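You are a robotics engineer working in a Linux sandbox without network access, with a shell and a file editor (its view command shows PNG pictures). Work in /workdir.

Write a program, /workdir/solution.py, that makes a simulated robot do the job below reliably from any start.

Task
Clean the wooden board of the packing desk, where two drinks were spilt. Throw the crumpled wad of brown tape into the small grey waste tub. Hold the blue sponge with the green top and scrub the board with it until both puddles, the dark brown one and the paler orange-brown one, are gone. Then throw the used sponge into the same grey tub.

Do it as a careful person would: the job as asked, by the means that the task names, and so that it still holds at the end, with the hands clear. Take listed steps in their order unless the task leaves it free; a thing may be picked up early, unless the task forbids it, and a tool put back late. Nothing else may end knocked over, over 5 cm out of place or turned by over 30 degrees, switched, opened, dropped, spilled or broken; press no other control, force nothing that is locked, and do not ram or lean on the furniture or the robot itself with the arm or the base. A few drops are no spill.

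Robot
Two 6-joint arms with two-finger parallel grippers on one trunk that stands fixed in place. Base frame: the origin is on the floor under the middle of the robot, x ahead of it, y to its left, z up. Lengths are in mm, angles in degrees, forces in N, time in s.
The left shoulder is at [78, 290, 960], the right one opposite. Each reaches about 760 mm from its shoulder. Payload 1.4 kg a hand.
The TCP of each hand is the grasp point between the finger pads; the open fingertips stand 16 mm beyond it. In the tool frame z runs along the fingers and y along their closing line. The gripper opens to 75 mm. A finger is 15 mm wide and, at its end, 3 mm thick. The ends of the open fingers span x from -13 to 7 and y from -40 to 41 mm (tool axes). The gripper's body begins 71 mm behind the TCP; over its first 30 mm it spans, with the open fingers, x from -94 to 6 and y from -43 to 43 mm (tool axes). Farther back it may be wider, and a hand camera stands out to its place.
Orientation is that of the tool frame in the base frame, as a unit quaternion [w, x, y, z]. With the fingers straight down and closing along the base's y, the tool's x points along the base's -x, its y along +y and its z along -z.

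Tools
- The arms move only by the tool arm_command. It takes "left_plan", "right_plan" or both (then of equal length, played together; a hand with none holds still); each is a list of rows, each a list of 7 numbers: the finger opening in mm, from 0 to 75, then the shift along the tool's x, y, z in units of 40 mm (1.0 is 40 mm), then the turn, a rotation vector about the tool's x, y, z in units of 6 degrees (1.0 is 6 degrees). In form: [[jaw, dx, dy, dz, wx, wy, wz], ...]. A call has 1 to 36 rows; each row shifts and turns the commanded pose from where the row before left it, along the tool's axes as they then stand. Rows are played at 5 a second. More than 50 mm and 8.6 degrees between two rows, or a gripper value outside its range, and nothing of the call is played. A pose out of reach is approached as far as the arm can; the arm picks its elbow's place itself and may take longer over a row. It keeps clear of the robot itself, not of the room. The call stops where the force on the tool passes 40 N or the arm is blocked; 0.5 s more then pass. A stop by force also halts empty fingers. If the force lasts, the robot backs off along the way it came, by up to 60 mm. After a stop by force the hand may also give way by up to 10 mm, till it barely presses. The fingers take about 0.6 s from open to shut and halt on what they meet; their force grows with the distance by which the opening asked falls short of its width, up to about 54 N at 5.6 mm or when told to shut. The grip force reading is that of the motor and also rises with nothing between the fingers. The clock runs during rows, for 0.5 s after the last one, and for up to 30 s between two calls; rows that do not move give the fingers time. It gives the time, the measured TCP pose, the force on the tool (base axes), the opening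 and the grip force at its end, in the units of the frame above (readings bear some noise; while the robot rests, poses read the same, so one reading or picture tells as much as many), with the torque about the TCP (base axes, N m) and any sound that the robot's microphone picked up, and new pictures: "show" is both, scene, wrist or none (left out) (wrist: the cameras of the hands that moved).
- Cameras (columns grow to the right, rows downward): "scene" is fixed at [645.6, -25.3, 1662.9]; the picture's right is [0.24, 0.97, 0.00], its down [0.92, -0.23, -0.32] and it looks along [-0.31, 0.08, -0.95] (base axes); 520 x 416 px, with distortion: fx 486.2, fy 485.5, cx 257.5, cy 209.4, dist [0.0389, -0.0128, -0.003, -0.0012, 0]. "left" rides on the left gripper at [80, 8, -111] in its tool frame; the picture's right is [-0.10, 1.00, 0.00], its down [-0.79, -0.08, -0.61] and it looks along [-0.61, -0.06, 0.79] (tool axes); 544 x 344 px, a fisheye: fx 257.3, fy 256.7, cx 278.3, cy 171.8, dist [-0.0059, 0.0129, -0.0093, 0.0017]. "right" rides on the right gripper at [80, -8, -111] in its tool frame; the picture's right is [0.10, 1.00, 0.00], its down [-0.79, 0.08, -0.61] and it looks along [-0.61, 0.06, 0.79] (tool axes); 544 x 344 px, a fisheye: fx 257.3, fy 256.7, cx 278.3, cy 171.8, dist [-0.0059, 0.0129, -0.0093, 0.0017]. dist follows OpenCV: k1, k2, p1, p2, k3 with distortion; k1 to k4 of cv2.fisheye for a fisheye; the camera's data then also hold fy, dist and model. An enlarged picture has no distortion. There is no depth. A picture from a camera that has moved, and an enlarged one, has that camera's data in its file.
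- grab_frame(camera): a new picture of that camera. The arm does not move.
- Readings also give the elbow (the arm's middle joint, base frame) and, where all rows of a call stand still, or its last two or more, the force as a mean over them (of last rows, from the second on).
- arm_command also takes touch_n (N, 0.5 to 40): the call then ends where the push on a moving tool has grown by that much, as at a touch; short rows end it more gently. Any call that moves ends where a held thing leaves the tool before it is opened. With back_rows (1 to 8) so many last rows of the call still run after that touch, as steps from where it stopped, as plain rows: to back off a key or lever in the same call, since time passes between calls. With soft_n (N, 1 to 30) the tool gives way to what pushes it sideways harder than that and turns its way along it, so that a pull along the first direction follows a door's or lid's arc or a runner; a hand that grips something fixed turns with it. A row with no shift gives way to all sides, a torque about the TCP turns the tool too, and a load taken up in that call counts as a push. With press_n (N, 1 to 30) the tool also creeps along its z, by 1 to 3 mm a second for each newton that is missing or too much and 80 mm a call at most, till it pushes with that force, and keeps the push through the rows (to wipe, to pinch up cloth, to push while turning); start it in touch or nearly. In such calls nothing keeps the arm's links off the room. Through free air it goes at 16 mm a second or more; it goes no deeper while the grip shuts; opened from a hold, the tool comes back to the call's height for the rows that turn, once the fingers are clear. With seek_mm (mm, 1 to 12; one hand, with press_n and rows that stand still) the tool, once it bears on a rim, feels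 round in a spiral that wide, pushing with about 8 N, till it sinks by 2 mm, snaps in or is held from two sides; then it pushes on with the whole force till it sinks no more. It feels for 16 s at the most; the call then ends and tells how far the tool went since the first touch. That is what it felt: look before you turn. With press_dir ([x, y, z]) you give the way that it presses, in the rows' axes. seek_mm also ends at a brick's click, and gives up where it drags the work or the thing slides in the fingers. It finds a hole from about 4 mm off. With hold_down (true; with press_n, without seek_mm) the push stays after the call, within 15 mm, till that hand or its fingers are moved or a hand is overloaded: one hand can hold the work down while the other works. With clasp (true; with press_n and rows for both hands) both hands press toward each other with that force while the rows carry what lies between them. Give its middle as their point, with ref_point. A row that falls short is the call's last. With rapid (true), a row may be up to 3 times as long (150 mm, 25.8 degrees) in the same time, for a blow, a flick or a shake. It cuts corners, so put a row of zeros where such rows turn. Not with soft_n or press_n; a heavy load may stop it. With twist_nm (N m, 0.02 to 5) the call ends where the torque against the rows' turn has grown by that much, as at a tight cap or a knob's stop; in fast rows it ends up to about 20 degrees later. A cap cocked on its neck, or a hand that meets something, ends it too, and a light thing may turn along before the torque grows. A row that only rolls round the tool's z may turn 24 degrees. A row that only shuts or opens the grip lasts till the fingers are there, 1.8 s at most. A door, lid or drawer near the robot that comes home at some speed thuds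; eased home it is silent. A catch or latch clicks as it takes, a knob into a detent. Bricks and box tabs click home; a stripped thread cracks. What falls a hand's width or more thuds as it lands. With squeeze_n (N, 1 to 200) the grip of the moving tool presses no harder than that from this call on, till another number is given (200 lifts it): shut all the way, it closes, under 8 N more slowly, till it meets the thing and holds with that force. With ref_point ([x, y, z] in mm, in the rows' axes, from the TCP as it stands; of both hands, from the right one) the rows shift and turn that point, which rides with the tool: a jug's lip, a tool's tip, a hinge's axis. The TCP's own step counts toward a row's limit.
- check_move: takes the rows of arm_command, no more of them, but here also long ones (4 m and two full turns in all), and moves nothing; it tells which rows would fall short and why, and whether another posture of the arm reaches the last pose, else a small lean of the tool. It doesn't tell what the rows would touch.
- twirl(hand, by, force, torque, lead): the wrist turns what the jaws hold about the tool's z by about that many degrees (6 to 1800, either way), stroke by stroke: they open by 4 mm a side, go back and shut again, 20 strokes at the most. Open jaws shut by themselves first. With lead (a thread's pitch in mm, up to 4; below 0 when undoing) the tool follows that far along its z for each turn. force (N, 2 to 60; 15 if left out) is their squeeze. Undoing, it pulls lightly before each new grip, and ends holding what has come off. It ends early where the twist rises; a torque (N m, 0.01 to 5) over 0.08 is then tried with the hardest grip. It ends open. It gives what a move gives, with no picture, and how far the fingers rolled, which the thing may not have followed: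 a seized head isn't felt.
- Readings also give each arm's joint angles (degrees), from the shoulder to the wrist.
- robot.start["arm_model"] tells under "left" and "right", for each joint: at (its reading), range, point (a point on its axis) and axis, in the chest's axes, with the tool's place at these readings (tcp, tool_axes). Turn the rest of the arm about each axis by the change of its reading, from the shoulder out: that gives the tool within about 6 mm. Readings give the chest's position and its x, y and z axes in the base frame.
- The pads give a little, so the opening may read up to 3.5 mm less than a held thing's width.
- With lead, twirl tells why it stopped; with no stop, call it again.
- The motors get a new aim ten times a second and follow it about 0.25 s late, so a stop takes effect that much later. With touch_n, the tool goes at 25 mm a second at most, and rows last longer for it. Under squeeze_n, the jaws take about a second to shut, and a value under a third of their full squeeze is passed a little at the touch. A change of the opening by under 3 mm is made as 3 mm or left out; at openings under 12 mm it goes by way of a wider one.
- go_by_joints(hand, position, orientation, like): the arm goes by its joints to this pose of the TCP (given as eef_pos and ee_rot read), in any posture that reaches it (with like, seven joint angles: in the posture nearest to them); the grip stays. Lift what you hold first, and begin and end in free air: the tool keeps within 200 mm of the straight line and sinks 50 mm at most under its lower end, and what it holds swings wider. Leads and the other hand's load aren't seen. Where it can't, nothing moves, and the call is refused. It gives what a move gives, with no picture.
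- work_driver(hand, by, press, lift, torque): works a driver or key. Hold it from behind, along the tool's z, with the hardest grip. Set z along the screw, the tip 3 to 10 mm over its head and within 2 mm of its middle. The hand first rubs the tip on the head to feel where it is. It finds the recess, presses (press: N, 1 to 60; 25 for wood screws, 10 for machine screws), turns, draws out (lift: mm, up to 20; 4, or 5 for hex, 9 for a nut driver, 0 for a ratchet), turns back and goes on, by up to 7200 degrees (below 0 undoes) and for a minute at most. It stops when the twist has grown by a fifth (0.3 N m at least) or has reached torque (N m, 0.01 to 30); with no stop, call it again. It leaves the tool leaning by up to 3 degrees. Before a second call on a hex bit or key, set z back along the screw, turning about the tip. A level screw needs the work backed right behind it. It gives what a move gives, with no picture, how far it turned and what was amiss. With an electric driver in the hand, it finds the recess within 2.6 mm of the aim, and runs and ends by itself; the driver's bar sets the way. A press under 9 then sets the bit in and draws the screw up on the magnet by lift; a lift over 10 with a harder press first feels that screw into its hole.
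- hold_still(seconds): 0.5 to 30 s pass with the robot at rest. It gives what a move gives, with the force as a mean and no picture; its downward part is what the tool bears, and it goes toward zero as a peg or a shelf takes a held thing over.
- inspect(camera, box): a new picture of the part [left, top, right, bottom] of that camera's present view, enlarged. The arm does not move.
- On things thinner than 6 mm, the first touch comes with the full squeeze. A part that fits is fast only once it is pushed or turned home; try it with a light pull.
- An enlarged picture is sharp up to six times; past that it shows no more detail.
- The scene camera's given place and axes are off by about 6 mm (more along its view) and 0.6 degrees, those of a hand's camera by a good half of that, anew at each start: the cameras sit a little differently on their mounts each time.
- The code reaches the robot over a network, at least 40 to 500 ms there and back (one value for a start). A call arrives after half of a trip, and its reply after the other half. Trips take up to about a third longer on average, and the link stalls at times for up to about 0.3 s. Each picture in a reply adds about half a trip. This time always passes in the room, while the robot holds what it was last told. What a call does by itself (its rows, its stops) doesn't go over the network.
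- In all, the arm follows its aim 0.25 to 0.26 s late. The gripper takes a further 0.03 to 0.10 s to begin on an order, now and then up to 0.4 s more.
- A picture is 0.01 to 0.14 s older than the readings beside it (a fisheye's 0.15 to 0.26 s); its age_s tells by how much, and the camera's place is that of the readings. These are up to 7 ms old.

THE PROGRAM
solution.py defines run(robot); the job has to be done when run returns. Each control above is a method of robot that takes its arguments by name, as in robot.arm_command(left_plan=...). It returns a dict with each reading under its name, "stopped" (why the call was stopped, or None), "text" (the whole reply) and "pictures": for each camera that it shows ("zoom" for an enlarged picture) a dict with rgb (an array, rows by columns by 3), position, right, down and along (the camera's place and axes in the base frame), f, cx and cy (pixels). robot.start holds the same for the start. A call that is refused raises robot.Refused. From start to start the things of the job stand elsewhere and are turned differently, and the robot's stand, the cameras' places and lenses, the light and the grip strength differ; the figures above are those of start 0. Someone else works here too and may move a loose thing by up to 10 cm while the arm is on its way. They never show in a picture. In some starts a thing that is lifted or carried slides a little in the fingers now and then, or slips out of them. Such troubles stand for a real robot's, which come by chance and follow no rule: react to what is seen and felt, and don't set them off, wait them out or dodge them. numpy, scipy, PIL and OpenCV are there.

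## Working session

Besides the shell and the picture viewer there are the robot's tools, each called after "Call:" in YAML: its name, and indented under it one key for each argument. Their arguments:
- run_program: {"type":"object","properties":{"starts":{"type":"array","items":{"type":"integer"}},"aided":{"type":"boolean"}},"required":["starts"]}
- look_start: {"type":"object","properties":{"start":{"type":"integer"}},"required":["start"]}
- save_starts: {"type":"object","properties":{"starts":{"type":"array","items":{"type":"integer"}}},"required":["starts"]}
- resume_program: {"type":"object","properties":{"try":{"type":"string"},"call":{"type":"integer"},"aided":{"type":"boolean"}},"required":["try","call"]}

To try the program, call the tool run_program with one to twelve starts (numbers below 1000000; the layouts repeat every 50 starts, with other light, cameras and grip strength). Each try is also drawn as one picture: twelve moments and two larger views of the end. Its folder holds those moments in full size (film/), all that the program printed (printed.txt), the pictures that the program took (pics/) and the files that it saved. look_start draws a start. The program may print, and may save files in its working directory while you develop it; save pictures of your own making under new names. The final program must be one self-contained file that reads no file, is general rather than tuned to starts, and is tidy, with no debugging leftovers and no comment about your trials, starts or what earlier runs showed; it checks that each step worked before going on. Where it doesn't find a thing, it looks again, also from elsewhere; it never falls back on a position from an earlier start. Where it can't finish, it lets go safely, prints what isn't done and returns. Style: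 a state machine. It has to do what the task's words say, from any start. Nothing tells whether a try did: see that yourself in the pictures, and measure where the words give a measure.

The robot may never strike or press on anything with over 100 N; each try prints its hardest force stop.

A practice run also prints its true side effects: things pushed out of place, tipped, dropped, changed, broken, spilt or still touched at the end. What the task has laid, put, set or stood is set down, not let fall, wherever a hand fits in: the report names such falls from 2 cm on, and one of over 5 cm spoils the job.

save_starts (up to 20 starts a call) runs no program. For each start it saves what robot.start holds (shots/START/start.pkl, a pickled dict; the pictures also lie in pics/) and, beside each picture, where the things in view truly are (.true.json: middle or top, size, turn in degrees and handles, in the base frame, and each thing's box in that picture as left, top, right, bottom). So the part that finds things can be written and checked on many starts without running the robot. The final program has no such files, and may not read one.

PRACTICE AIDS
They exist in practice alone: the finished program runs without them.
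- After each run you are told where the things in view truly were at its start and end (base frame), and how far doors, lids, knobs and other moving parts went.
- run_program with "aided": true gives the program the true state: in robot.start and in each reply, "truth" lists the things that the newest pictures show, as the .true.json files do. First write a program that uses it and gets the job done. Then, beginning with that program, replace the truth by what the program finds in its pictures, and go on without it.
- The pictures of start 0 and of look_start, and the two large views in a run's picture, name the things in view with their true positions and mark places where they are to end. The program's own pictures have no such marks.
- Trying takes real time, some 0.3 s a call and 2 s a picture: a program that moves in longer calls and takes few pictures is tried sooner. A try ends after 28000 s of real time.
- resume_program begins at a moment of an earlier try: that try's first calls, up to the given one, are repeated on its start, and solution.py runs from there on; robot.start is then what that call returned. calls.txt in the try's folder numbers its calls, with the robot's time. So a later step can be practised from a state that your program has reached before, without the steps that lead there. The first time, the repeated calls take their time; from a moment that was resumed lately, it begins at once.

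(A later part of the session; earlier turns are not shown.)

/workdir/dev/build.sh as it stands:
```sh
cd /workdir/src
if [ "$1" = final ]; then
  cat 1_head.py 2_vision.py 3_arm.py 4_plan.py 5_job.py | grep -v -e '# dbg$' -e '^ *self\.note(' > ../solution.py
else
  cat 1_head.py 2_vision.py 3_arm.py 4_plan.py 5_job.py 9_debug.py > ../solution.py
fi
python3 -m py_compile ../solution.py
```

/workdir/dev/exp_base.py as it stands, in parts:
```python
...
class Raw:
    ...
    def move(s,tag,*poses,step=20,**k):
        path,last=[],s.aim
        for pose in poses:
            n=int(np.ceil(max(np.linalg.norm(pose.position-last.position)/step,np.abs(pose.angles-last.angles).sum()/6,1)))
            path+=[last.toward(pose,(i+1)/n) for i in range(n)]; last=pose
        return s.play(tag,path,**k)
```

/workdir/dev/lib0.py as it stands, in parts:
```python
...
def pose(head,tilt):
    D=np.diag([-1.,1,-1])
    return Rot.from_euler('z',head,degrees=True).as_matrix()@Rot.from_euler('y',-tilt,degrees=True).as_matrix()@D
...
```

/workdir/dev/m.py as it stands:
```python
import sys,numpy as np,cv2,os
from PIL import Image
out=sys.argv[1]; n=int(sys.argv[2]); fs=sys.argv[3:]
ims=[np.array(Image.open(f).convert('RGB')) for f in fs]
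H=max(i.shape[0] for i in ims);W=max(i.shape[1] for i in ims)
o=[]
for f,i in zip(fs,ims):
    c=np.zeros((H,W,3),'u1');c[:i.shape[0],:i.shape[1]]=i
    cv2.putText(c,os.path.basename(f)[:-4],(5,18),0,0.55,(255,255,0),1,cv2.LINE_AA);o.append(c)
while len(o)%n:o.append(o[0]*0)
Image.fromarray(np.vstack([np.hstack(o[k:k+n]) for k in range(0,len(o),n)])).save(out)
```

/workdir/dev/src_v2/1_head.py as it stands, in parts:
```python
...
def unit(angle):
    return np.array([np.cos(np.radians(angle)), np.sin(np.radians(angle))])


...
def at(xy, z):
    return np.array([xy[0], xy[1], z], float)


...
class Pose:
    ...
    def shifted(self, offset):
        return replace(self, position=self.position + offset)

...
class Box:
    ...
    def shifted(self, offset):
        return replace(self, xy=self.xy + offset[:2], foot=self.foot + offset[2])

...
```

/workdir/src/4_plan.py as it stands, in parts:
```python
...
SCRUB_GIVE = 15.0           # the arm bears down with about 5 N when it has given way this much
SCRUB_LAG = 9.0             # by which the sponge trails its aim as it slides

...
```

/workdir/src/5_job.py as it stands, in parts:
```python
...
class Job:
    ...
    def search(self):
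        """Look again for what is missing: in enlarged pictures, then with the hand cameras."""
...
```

```bash
cd /workdir && ls runs | tail -3 && cut -c1-230 runs/016_start4/log.txt
```

```text
014_start4
015_start4
016_start4
#0 t0 p0 STATE survey 
#3 t6 p1 survey Box([655.5  32.4] yaw -45 foot 750.0) Box([532.3 196.9] yaw -41 foot 750.0) Box([581.6 -95. ] yaw 37 foot 750.0) <[461.3  49.9] [ 685.2 -136.2]> |r [ 263.6 -438.7  998.2] [-30.2  11.3  -0.3] w75.0 F[-1.5  1.  -0.6]
#3 t6 p1 STATE take_wad 
#5 t12 p2 wad seen Box([ 570.2 -100.8] yaw 39 foot 750.0) Pose([581.6 -95.  767.5] [35.5 25.   0. ]) 56.03 |r [ 560.2 -112.8  869.4] [34.6 25.1 -0.2] w56.0 F[-6.8 -2.7 -1.5] T:wad[581. -93. 760.]
#7 t15 p3 wad seen Box([ 572.1 -100.9] yaw 38 foot 750.0) |r [ 572.8 -102.3  816. ] [35.  25.5 -0.3] w56.0 F[-0.2  0.   2.2] T:wad[581. -93. 760.]
   td [ 573.5 -100.9  771.1] 9.02 8.82 [ 0.8 -0.3  2.4]
   td [ 573.7 -100.9  763.2] 8.92 8.82 [0.3 0.1 2.4]
   td [ 573.8 -100.9  762. ] 15.62 8.82 [-1.4  0.2  4.5]
#13 t22 p4 wad at touch Box([575.4 -98.7] yaw 40 foot 744.4) |r [ 573.8 -100.9  761.9] [35.  25.5 -0.3] w56.0 F[-1.2  0.   4.8] T:wad[581. -93. 760.]
#15 t27 p4 gripped |r [ 571.1 -101.   762.2] [35.3 25.   0.2] w22.0 F[-0.2  0.3  0.5] T:wad[580. -92. 760.]
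#15 t27 p4 STATE bin_wad 
#15 t27 p4 drop Pose([645.9  26.9 839.3] [29.2 55.   0. ]) |r [ 571.1 -101.   762.2] [35.3 25.   0.2] w22.0 F[-0.2  0.3  0.5] T:wad[580. -92. 760.]
#20 t32 p6 load located [-0.2 -0.9] [-6.2 -3.7 -5.6] |r [649.7  26.7 849.7] [29.3 55.5 -0.1] w22.0 F[ 0.3 -0.5  2. ] T:wad[658.  34. 860.] T:tub[658.  36. 780.]
#20 t32 p6 release Pose([645.7  25.9 839.3] [29.2 55.   0. ]) |r [649.7  26.7 849.7] [29.3 55.5 -0.1] w22.0 F[ 0.3 -0.5  2. ] T:wad[658.  34. 860.] T:tub[658.  36. 780.]
  !! 21 heard: thud
#21 t35 p6 STATE survey 
#24 t40 p7 survey Box([655.5  31.6] yaw -45 foot 750.0) Box([532.3 196.9] yaw -41 foot 750.0) None <[461.3  49.9] [ 685.2 -136.2]> |r [ 268.7 -438.3  998.4] [-30.1  12.1   0. ] w74.9 F[-4.2  3.6 -5. ]
#25 t40 p8 in tub True False |r [ 268.7 -438.3  998.4] [-30.1  12.1   0. ] w74.9 F[-4.2  3.6 -5. ]
#25 t40 p8 STATE take_sponge 
#25 t40 p8 STATE pass_sponge 
#25 t40 p8 stage Pose([527.7 200.8 777.5] [-41.3  25.    0. ]) Pose([448.2 167.4 777.5] [50.3 25.   0. ]) |r [ 268.7 -438.3  998.4] [-30.1  12.1   0. ] w74.9 F[-4.2  3.6 -5. ]
#27 t47 p9 sponge seen <Box([531.8 207.5] yaw -40 foot 780.2) m0.29 l4.1> |l [506.4 217.6 868.8] [-41.2  25.    0.4] w75.0 F[-5.2 -0.6 -0.6] T:sponge[535. 200. 766.]
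#29 t50 p10 sponge seen <Box([531.8 201.8] yaw -40 foot 778.6) m0.24 l3.8> |l [532.3 206.  823.7] [-40.1  25.7   1.7] w75.0 F[0.4 0.7 1.2] T:sponge[535. 200. 766.]
#31 t53 p10 down Pose([528.1 203.4 783.3] [-40.4  25.    1.8]) |l [530.1 203.6 783.4] [-40.1  25.9   2. ] w75.0 F[-0.6  0.1  2.2] T:sponge[535. 200. 766.]
#33 t59 p11 gripped |l [530.4 203.5 782.6] [-40.1  25.7   2. ] w29.3 F[-1.5  0.6  1.9] T:sponge[536. 200. 767.]
   td [451.4 170.7 790.1] 7.44 5.34 [ 0.4 -0.3  3.6]
   td [451.3 169.4 787.1] 11.34 5.34 [1.  1.1 5. ]
#38 t68 p11 put |l [451.3 169.4 787.1] [49.9 24.7  1.3] w27.7 F[1.  1.1 5. ] T:sponge[456. 181. 768.]
#41 t73 p11 STATE survey 
#44 t80 p12 survey Box([656.7  33.3] yaw -45 foot 750.0) Box([453.6 179.2] yaw 50 foot 750.0) None <[461.3  49.9] [ 685.2 -136.2]> |l [ 300.3  389.7 1031.8] [19.9 18.   0.3] w74.9 F[-3.4 -2.4 -4.7]
#45 t80 p13 in tub True False |l [ 300.3  389.7 1031.8] [19.9 18.   0.3] w74.9 F[-3.4 -2.4 -4.7]
#45 t80 p13 STATE take_sponge 
#47 t86 p14 sponge seen <Box([448.3 165.3] yaw 51 foot 765.3) m0.32 l5.1> |r [407.8 122.4 861.2] [49.5 44.9 -0.1] w74.9 F[-2.3 -4.1  1.2]
#49 t90 p15 sponge seen <Box([454.6 167.8] yaw 52 foot 766.6) m0.27 l4.8> |r [450.8 168.6 810.1] [51.  45.9  0.5] w74.9 F[-0.8 -0.6  2. ] T:sponge[454. 181. 766.]
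#51 t93 p15 down Pose([453.2 165.1 769.4] [52.1 45.   0.8]) |r [454.2 166.3 768. ] [51.8 45.7  0.6] w74.9 F[-0.6 -1.3  1.9] T:sponge[454. 181. 766.]
#53 t99 p16 gripped |r [455.9 168.4 769.1] [52.  46.5  0.7] w33.6 F[-2.5 -1.2  2.8] T:sponge[455. 182. 767.]
#53 t99 p16 STATE scrub 
#57 t103 p18 load located [-6.3 -1.3] [ 3.2 -9.3 -7.4] |r [448.9  28.6 793.7] [40.5 40.8  0.6] w30.8 F[ 3.2  4.3 -3.6] T:sponge[450.  41. 787.]
#61 t106 p20 load located [-1.7  0.7] [ -3.1 -10.6  -7.4] |r [442.8  25.1 794.4] [40.5 40.7  0.5] w30.8 F[ 3.6  4.  -1.1] T:sponge[446.  37. 789.]
   td [446.8  27.1 775.1] 6.30 7.70 [-1.4 -0.5  1.2]
   td [451.2  30.8 767.8] 17.40 7.70 [-1.9 -2.1  5. ]
   td [453.7  33.2 765.4] 22.30 7.70 [-3.3 -1.8  8.2]
#65 t111 p20 down [461.3  49.9] Pose([457.4  37.  769.1] [40.4 46.5  0.7]) 12 [71.  74.5] |r [453.7  33.2 765.4] [40.5 44.4  0.5] w31.0 F[-3.3 -1.8  8.2] T:sponge[455.  45. 767.]
#68 t123 p21 rubbed 23.40 |r [475.4  32.8 766.5] [39.2 47.6 -1. ] w31.0 F[6.  1.3 1.8] T:sponge[482.  42. 767.]
#70 t134 p21 rubbed 24.10 |r [459.5  51.4 767.2] [41.7 48.   2.2] w30.8 F[3.2 5.2 1.1] T:sponge[461.  67. 768.]
#72 t144 p21 rubbed 23.20 |r [475.4  32.6 766.3] [39.2 47.7 -0.9] w31.0 F[4.9 1.8 1.8] T:sponge[482.  42. 767.]
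#74 t155 p21 rubbed 24.50 |r [459.   51.7 767.6] [41.7 47.8  2.1] w30.8 F[ 4.8  5.5 -0.1] T:sponge[461.  68. 768.]
#75 t157 p21 STATE scrub 
#78 t161 p23 load located [1.6 5.2] [ -4.8 -10.   -7.4] |r [ 662.7 -160.8  803.5] [43.4 41.7  0.5] w30.8 F[-8.8  0.6  1.3] T:sponge[ 666. -154.  797.]
#81 t163 p25 load located [-0.4  2.2] [-3.2 -4.8 -7.4] |r [ 663.  -158.7  802.3] [43.5 41.8  0.5] w30.8 F[-6.6 -0.6  2. ] T:sponge[ 666. -154.  796.]
   td [ 666.3 -157.4  773.1] 12.20 7.50 [-8.9 -1.8  2.9]
   td [ 669.5 -156.3  770.7] 22.10 7.50 [ 0.  -0.6  3.9]
#84 t167 p25 down [ 685.2 -136.2] Pose([ 675.5 -142.5  769.1] [44.3 46.5  0.7]) 12 [44.6 66.3] |r [ 669.5 -156.3  770.7] [43.7 43.  -0.3] w30.8 F[ 0.  -0.6  3.9] T:sponge[ 673. -153.  768.]
#87 t178 p26 rubbed 37.50 |r [ 694.3 -160.8  786.1] [43.3 48.2 -4.7] w31.0 F[ 3.  -0.7  2.5] T:sponge[ 686. -161.  767.]
#89 t187 p26 rubbed 37.60 |r [ 689.6 -139.8  786.2] [45.3 48.8 -2.9] w30.8 F[7.7 3.3 1.9] T:sponge[ 680. -132.  768.]
#91 t196 p26 rubbed 38.00 |r [ 694.8 -161.1  786.6] [43.4 48.3 -4.9] w31.0 F[5.7 0.3 2.9] T:sponge[ 687. -161.  768.]
#93 t206 p26 rubbed 37.90 |r [ 689.9 -139.8  786.5] [45.2 48.7 -3.1] w31.0 F[3.4 2.7 3. ] T:sponge[ 680. -132.  768.]
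#94 t208 p26 STATE check_board 
#95 t208 p27 residue [461.3  49.9] 0  |r [ 657.5 -153.4  809. ] [44.4 40.9  2. ] w30.8 F[ 2.   1.2 -1.8] T:sponge[ 660. -145.  801.]
#98 t214 p28 residue [ 685.2 -136.2] 0  |r [456.5 166.8 863.2] [50.1 46.7  0.2] w30.8 F[ -7.6 -10.1   0.1] T:sponge[460. 181. 858.]
#98 t214 p28 STATE bin_sponge 
#98 t214 p28 drop Pose([646.2  26.6 855.5] [-45.8  46.5  48. ]) |r [456.5 166.8 863.2] [50.1 46.7  0.2] w30.8 F[ -7.6 -10.1   0.1] T:sponge[460. 181. 858.]
#102 t221 p30 load located [1.1 9.1] [-3.7 -2.6 -7.4] |r [645.4  27.5 856.9] [-45.5  46.2  48. ] w30.8 F[-5.8 -3.9  0.4] T:wad[656.  19. 764.] T:sponge[652.  31. 859.] T:tub[658.  36. 780.]
#105 t223 p32 load located [-2.2  4. ] [-2.6  6.5 -7.4] |r [647.8  31.8 855.8] [-45.8  46.3  48.3] w30.8 F[-7.1 -6.9  0.5] T:wad[656.  19. 764.] T:sponge[657.  32. 858.] T:tub[658.  36. 780.]
#108 t224 p34 load located [ 0.5 -1. ] [-4.8 10.5 -7.4] |r [646.3  37.8 855. ] [-45.8  46.3  48.3] w30.8 F[-7.1 -7.4  1.2] T:wad[656.  19. 764.] T:sponge[655.  38. 857.] T:tub[658.  36. 780.]
#108 t224 p34 release Pose([645.5  38.7 855.5] [-45.8  46.5  48. ]) |r [646.3  37.8 855. ] [-45.8  46.3  48.3] w30.8 F[-7.1 -7.4  1.2] T:wad[656.  19. 764.] T:sponge[655.  38. 857.] T:tub[658.  36. 780.]
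#109 t226 p34 STATE survey 
#112 t232 p35 survey Box([656.7  33.3] yaw -45 foot 750.0) Box([671.1  39.9] yaw -41 foot 750.0) None <[461.3  49.9] [ 685.2 -136.2]> |r [ 265.3 -439.4 1000.3] [-30.5  12.3   0.4] w74.9 F[-2.8  3.1 -3.9]
#113 t232 p36 in tub True True |r [ 265.3 -439.4 1000.3] [-30.5  12.3   0.4] w74.9 F[-2.8  3.1 -3.9]
#114 t232 p37 end 0 |r [ 265.3 -439.4 1000.3] [-30.5  12.3   0.4] w74.9 F[-2.8  3.1 -3.9] T:wad[662.   1. 765.] T:sponge[668.  38. 782.] T:tub[658.  36. 780.]
#115 t232 p38 end 0 |r [ 265.3 -439.4 1000.3] [-30.5  12.3   0.4] w74.9 F[-2.8  3.1 -3.9] T:wad[662.   1. 765.] T:sponge[668.  38. 782.] T:tub[658.  36. 780.]
```

View /workdir/runs/016_start4/film.png

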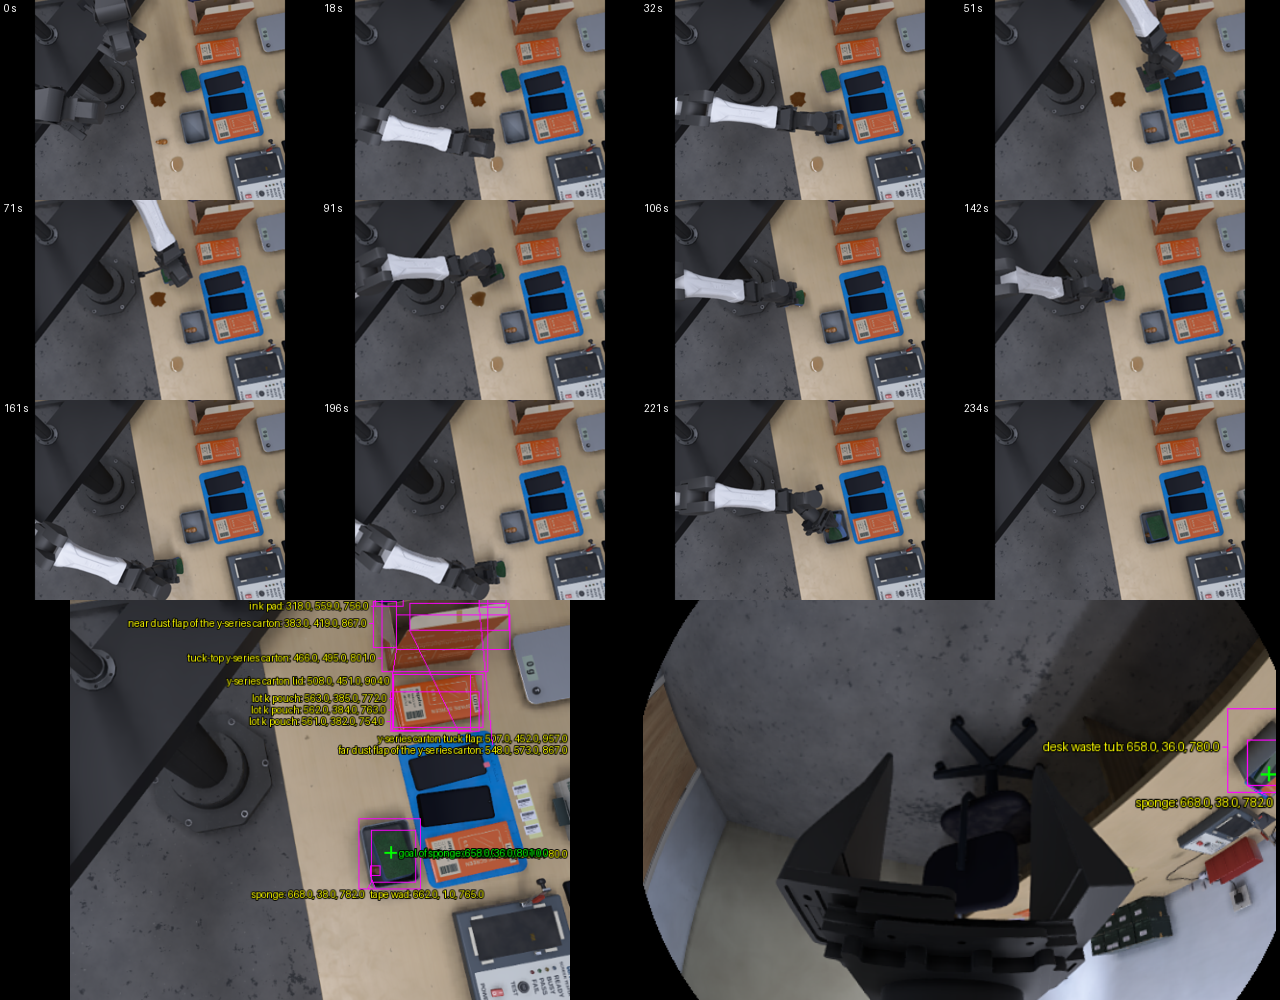

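```bash
cd /workdir && cat > dev/exp2.py <<'EOF'
def run(robot):
    a=Raw(robot)
    a.aim=replace(a.pose,tilt=41.5).shifted(-at(8*unit(a.pose.heading),22))
    mid=a.aim
    f=at(unit(mid.heading),0); s=at(unit(mid.heading+90),0)
    def T(r): print('   ',[(t['centre'],[c[2] for c in t['corners']]) for t in r.get('truth') or [] if t['name']=='sponge'],r['right_joint angles'])
    for k,(u,v) in enumerate([(10,0),(0,30),(-30,0),(0,-30),(10,0),(0,30),(-30,0),(0,0)]):
        r=a.move(f'go{u},{v}',mid.shifted(u*f+v*s),show='wrist' if k in(0,2,3,7) else 'none'); T(r)
EOF
cat src/1_head.py dev/exp_base.py dev/exp2.py > solution.py
```

```text
(no output)
```

Call:
resume_program:
  try: "runs/016_start4"
  call: 85
  aided: true

```text
start 4: the program ran to its end; ended at 179 s after 8 calls; force stops 0; side effects: sponge is still touched; picture: runs/017_start4/film.png
truly, at the start (base frame, mm): tape wad middle [581.0, -93.0, 760.0], turned -143.0 degrees; desk waste tub middle [658.0, 36.0, 780.0], turned 45.0 degrees; sponge middle [535.0, 200.0, 766.0]; near dust flap of the y-series carton middle [383.0, 419.0, 867.0], turned to 142.0 degrees (shut 0.0, open 150.0); y-series carton tuck flap middle [507.0, 452.0, 957.0], turned to 18.0 degrees (shut 4.0, open 90.0); y-series carton lid middle [508.0, 451.0, 904.0], turned to 100.0 degrees (shut 0.0, open 175.0)
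truly, at the end (base frame, mm): tape wad middle [656.0, 19.0, 764.0], turned -140.0 degrees; desk waste tub middle [658.0, 36.0, 780.0], turned 45.0 degrees; sponge middle [671.0, -152.0, 767.0]; near dust flap of the y-series carton middle [383.0, 419.0, 867.0], turned to 142.0 degrees (shut 0.0, open 150.0); y-series carton tuck flap middle [507.0, 452.0, 957.0], turned to 18.0 degrees (shut 4.0, open 90.0); y-series carton lid middle [508.0, 451.0, 904.0], turned to 100.0 degrees (shut 0.0, open 175.0); tuck-top y-series carton middle [466.0, 495.0, 801.0], turned -47.0 degrees; ink pad middle [318.0, 559.0, 756.0], turned -45.0 degrees; tester switch middle [983.0, -72.0, 789.0], turned to -12.0 degrees (shut -12.0, open 12.0); lot h pouch middle [806.0, 144.0, 756.0]; far dust flap of the y-series carton middle [548.0, 573.0, 867.0], turned to 142.0 degrees (shut 0.0, open 150.0); rubber stamp middle [382.0, 622.0, 789.0], turned -45.0 degrees; screen tester middle [990.0, 15.0, 774.0], turned -45.0 degrees; lot k pouch middle [563.0, 385.0, 772.0]; bare phone screen middle [726.0, 210.0, 754.0], turned -48.0 degrees; lot k pouch middle [562.0, 384.0, 763.0]
truly, parts that move: near dust flap of the y-series carton turns from 0 (shut) to 150 (open) degrees: 142 at the start, 142 to 142 on the way, 142 at the end; y-series carton tuck flap turns from 4 (shut) to 90 (open) degrees: 18 at the start, 18 to 18 on the way, 18 at the end; y-series carton lid turns from 0 (shut) to 175 (open) degrees: 100 at the start, 100 to 100 on the way, 100 at the end; far dust flap of the y-series carton turns from 0 (shut) to 150 (open) degrees: 142 at the start, 142 to 142 on the way, 142 at the end; contact bar turns from 0 (shut) to 110 (open) degrees: 110 at the start, 110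 to 110 on the way, 110 at the end; tester switch turns from -12 (shut) to 12 (open) degrees: -12 at the start, -12 to -12 on the way, -12 at the end; test key slides from 0 (shut) to 2 (open) mm: -0 at the start, -0 to -0 on the way, -0 at the end
go10,0 aim [ 671.1 -155.1  748.5] d [ 7.1  3.3 21.3] da [0.1 1.7 0.1] z 769.8 F [-3.9, -1.0, 4.4] [-0.07, -0.04, 0.04] w 31.0 
    [([681.0, -149.0, 767.0], [768.0, 757.0, 759.0, 754.0])] [9.4, 74.2, 0.0, 41.6, 26.3, 67.4, -26.7]
go0,30 aim [ 643.2 -140.3  748.5] d [27.2 -4.9 23.7] da [-0.8  5.1 -3.8] z 772.2 F [6.4, -1.9, 1.6] [0.0, -0.06, 0.07] w 31.0 
    [([674.0, -144.0, 768.0], [760.0, 778.0, 778.0, 762.0])] [10.6, 66.3, 0.0, 59.3, 11.4, 69.8, -26.0]
go-30,0 aim [ 642.2 -182.8  748.5] d [21.1 22.  21.3] da [ 1.7  5.4 -1.7] z 769.8 F [7.2, 3.1, 0.5] [0.02, -0.03, -0.06] w 30.8 
    [([668.0, -151.0, 768.0], [759.0, 755.0, 754.0, 758.0])] [8.3, 65.5, 0.0, 61.2, 12.2, 65.1, -28.4]
go0,-30 aim [ 684.6 -183.7  748.5] d [-4.4 13.   1.2] da [1.  0.1 2.4] z 749.7 F [-10.6, 0.2, 2.3] [0.07, 0.04, -0.01] w 30.8 
    [([702.0, -160.0, 769.0], [756.0, 755.0, 759.0, 760.0])] [7.1, 82.1, 0.0, 29.0, 34.7, 64.7, -28.8]
go10,0 aim [ 671.1 -155.1  748.5] d [27.5 -3.9 28.2] da [-0.6  5.3 -3.7] z 776.7 F [-1.5, -2.1, 2.7] [0.03, -0.1, 0.05] w 30.8 
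    [([699.0, -158.0, 768.0], [760.0, 778.0, 769.0, 762.0])] [8.7, 75.0, 0.0, 40.5, 21.9, 68.1, -27.5]
go0,30 aim [ 643.2 -140.3  748.5] d [27.4 -3.2 23.6] da [-0.6  5.3 -4.1] z 772.1 F [6.6, -0.5, -0.1] [-0.02, -0.08, 0.06] w 30.8 
    [([675.0, -142.0, 768.0], [761.0, 778.0, 777.0, 762.0])] [10.8, 66.3, 0.0, 59.6, 10.8, 69.8, -26.1]
go-30,0 aim [ 642.2 -182.8  748.5] d [17.6 20.6 21.8] da [ 1.5  5.2 -1.7] z 770.3 F [8.3, 2.3, 0.0] [-0.02, -0.07, -0.05] w 30.8 
    [([665.0, -153.0, 768.0], [759.0, 755.0, 755.0, 758.0])] [8.2, 64.5, 0.0, 63.0, 11.6, 65.2, -28.4]
go0,0 aim [ 663.9 -162.   748.5] d [ 4.6  5.7 21.4] da [0.6 2.2 0.6] z 769.9 F [-7.4, -2.5, 4.6] [0.05, -0.01, 0.07] w 31.0 
    [([671.0, -152.0, 767.0], [780.0, 754.0, 758.0, 758.0])] [8.8, 70.2, 0.0, 49.8, 22.2, 66.1, -27.1]
```

```bash
cd /workdir && sh dev/build.sh; R=$(ls -d runs/* | tail -1); head -20 $R/printed.txt | cut -c1-200; python3 dev/m.py view/a.png 2 $(ls $R/pics/*right.png | tail -4)
```

```text
go10,0 aim [ 671.1 -155.1  748.5] d [ 7.1  3.3 21.3] da [0.1 1.7 0.1] z 769.8 F [-3.9, -1.0, 4.4] [-0.07, -0.04, 0.04] w 31.0 
    [([681.0, -149.0, 767.0], [768.0, 757.0, 759.0, 754.0])] [9.4, 74.2, 0.0, 41.6, 26.3, 67.4, -26.7]
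go0,30 aim [ 643.2 -140.3  748.5] d [27.2 -4.9 23.7] da [-0.8  5.1 -3.8] z 772.2 F [6.4, -1.9, 1.6] [0.0, -0.06, 0.07] w 31.0 
    [([674.0, -144.0, 768.0], [760.0, 778.0, 778.0, 762.0])] [10.6, 66.3, 0.0, 59.3, 11.4, 69.8, -26.0]
go-30,0 aim [ 642.2 -182.8  748.5] d [21.1 22.  21.3] da [ 1.7  5.4 -1.7] z 769.8 F [7.2, 3.1, 0.5] [0.02, -0.03, -0.06] w 30.8 
    [([668.0, -151.0, 768.0], [759.0, 755.0, 754.0, 758.0])] [8.3, 65.5, 0.0, 61.2, 12.2, 65.1, -28.4]
go0,-30 aim [ 684.6 -183.7  748.5] d [-4.4 13.   1.2] da [1.  0.1 2.4] z 749.7 F [-10.6, 0.2, 2.3] [0.07, 0.04, -0.01] w 30.8 
    [([702.0, -160.0, 769.0], [756.0, 755.0, 759.0, 760.0])] [7.1, 82.1, 0.0, 29.0, 34.7, 64.7, -28.8]
go10,0 aim [ 671.1 -155.1  748.5] d [27.5 -3.9 28.2] da [-0.6  5.3 -3.7] z 776.7 F [-1.5, -2.1, 2.7] [0.03, -0.1, 0.05] w 30.8 
    [([699.0, -158.0, 768.0], [760.0, 778.0, 769.0, 762.0])] [8.7, 75.0, 0.0, 40.5, 21.9, 68.1, -27.5]
go0,30 aim [ 643.2 -140.3  748.5] d [27.4 -3.2 23.6] da [-0.6  5.3 -4.1] z 772.1 F [6.6, -0.5, -0.1] [-0.02, -0.08, 0.06] w 30.8 
    [([675.0, -142.0, 768.0], [761.0, 778.0, 777.0, 762.0])] [10.8, 66.3, 0.0, 59.6, 10.8, 69.8, -26.1]
go-30,0 aim [ 642.2 -182.8  748.5] d [17.6 20.6 21.8] da [ 1.5  5.2 -1.7] z 770.3 F [8.3, 2.3, 0.0] [-0.02, -0.07, -0.05] w 30.8 
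    [([665.0, -153.0, 768.0], [759.0, 755.0, 755.0, 758.0])] [8.2, 64.5, 0.0, 63.0, 11.6, 65.2, -28.4]
go0,0 aim [ 663.9 -162.   748.5] d [ 4.6  5.7 21.4] da [0.6 2.2 0.6] z 769.9 F [-7.4, -2.5, 4.6] [0.05, -0.01, 0.07] w 31.0 
    [([671.0, -152.0, 767.0], [780.0, 754.0, 758.0, 758.0])] [8.8, 70.2, 0.0, 49.8, 22.2, 66.1, -27.1]
```

View /workdir/view/a.png

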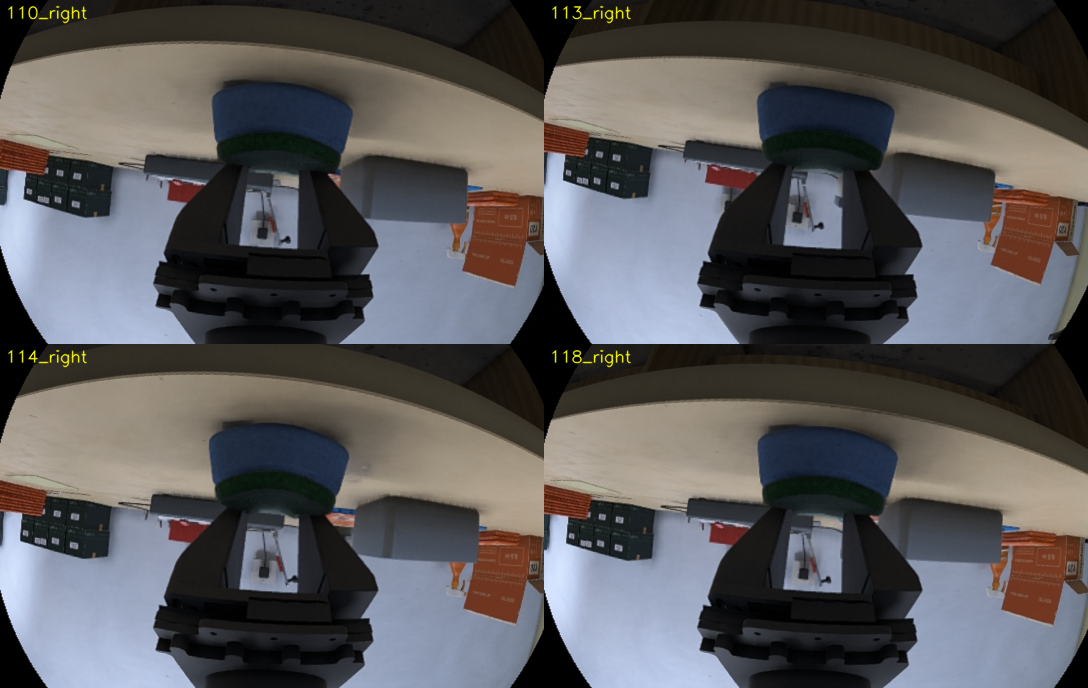

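```bash
cd /workdir && sed -i 's/^SCRUB_LAG = 9.0  /SCRUB_LAG = 12.0 /' src/4_plan.py && sh dev/build.sh && cat > dev/s.py <<'EOF'
import sys,glob,re,os
ds=sorted(glob.glob('/workdir/runs/*'))
ds=ds[-int(sys.argv[1]):] if len(sys.argv)==2 else [d for d in ds if int(sys.argv[1])<=int(os.path.basename(d)[:3])<=int(sys.argv[2])]
short={'survey':'S','search':'SEARCH','take_wad':'tw','bin_wad':'bw','take_sponge':'ts','pass_sponge':'ps','scrub':'sc','check_board':'ck','bin_sponge':'bs','recover':'REC'}
for d in ds:
    if not os.path.exists(d+'/log.txt'): print(d,'no log'); continue
    L=open(d+'/log.txt').read().split('\n'); o=[];x=[]
    for l in L:
        m=re.search(r'STATE (\w+)',l)
        if m: o.append(short.get(m[1],m[1]))
        if 'SETBACK' in l or 'MOVED' in l or ('!!' in l and 'thud' not in l): x.append(l.split('|')[0][:170])
        m=re.search(r'gripped.* w([\d.]+)',l)
        if m: o.append(f'w{float(m[1]):.0f}')
        m=re.search(r'residue \[.*?\] (\d+)',l)
        if m: o.append(f'r{m[1]}')
        if 'load located None' in l: o.append('?')
        m=re.search(r'p\d+ end (\d+)',l)
        if m: o.append(f'e{m[1]}')
    print(os.path.basename(d),' '.join(o))
    for l in x[:8]: print('      ',l)
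    if len(x)>8: print('       ...',len(x))
EOF
python3 dev/s.py 16 16
```

```text
016_start4 S tw w22 bw S ts ps w29 S ts w34 sc sc ck r0 r0 bs S e0 e0
```

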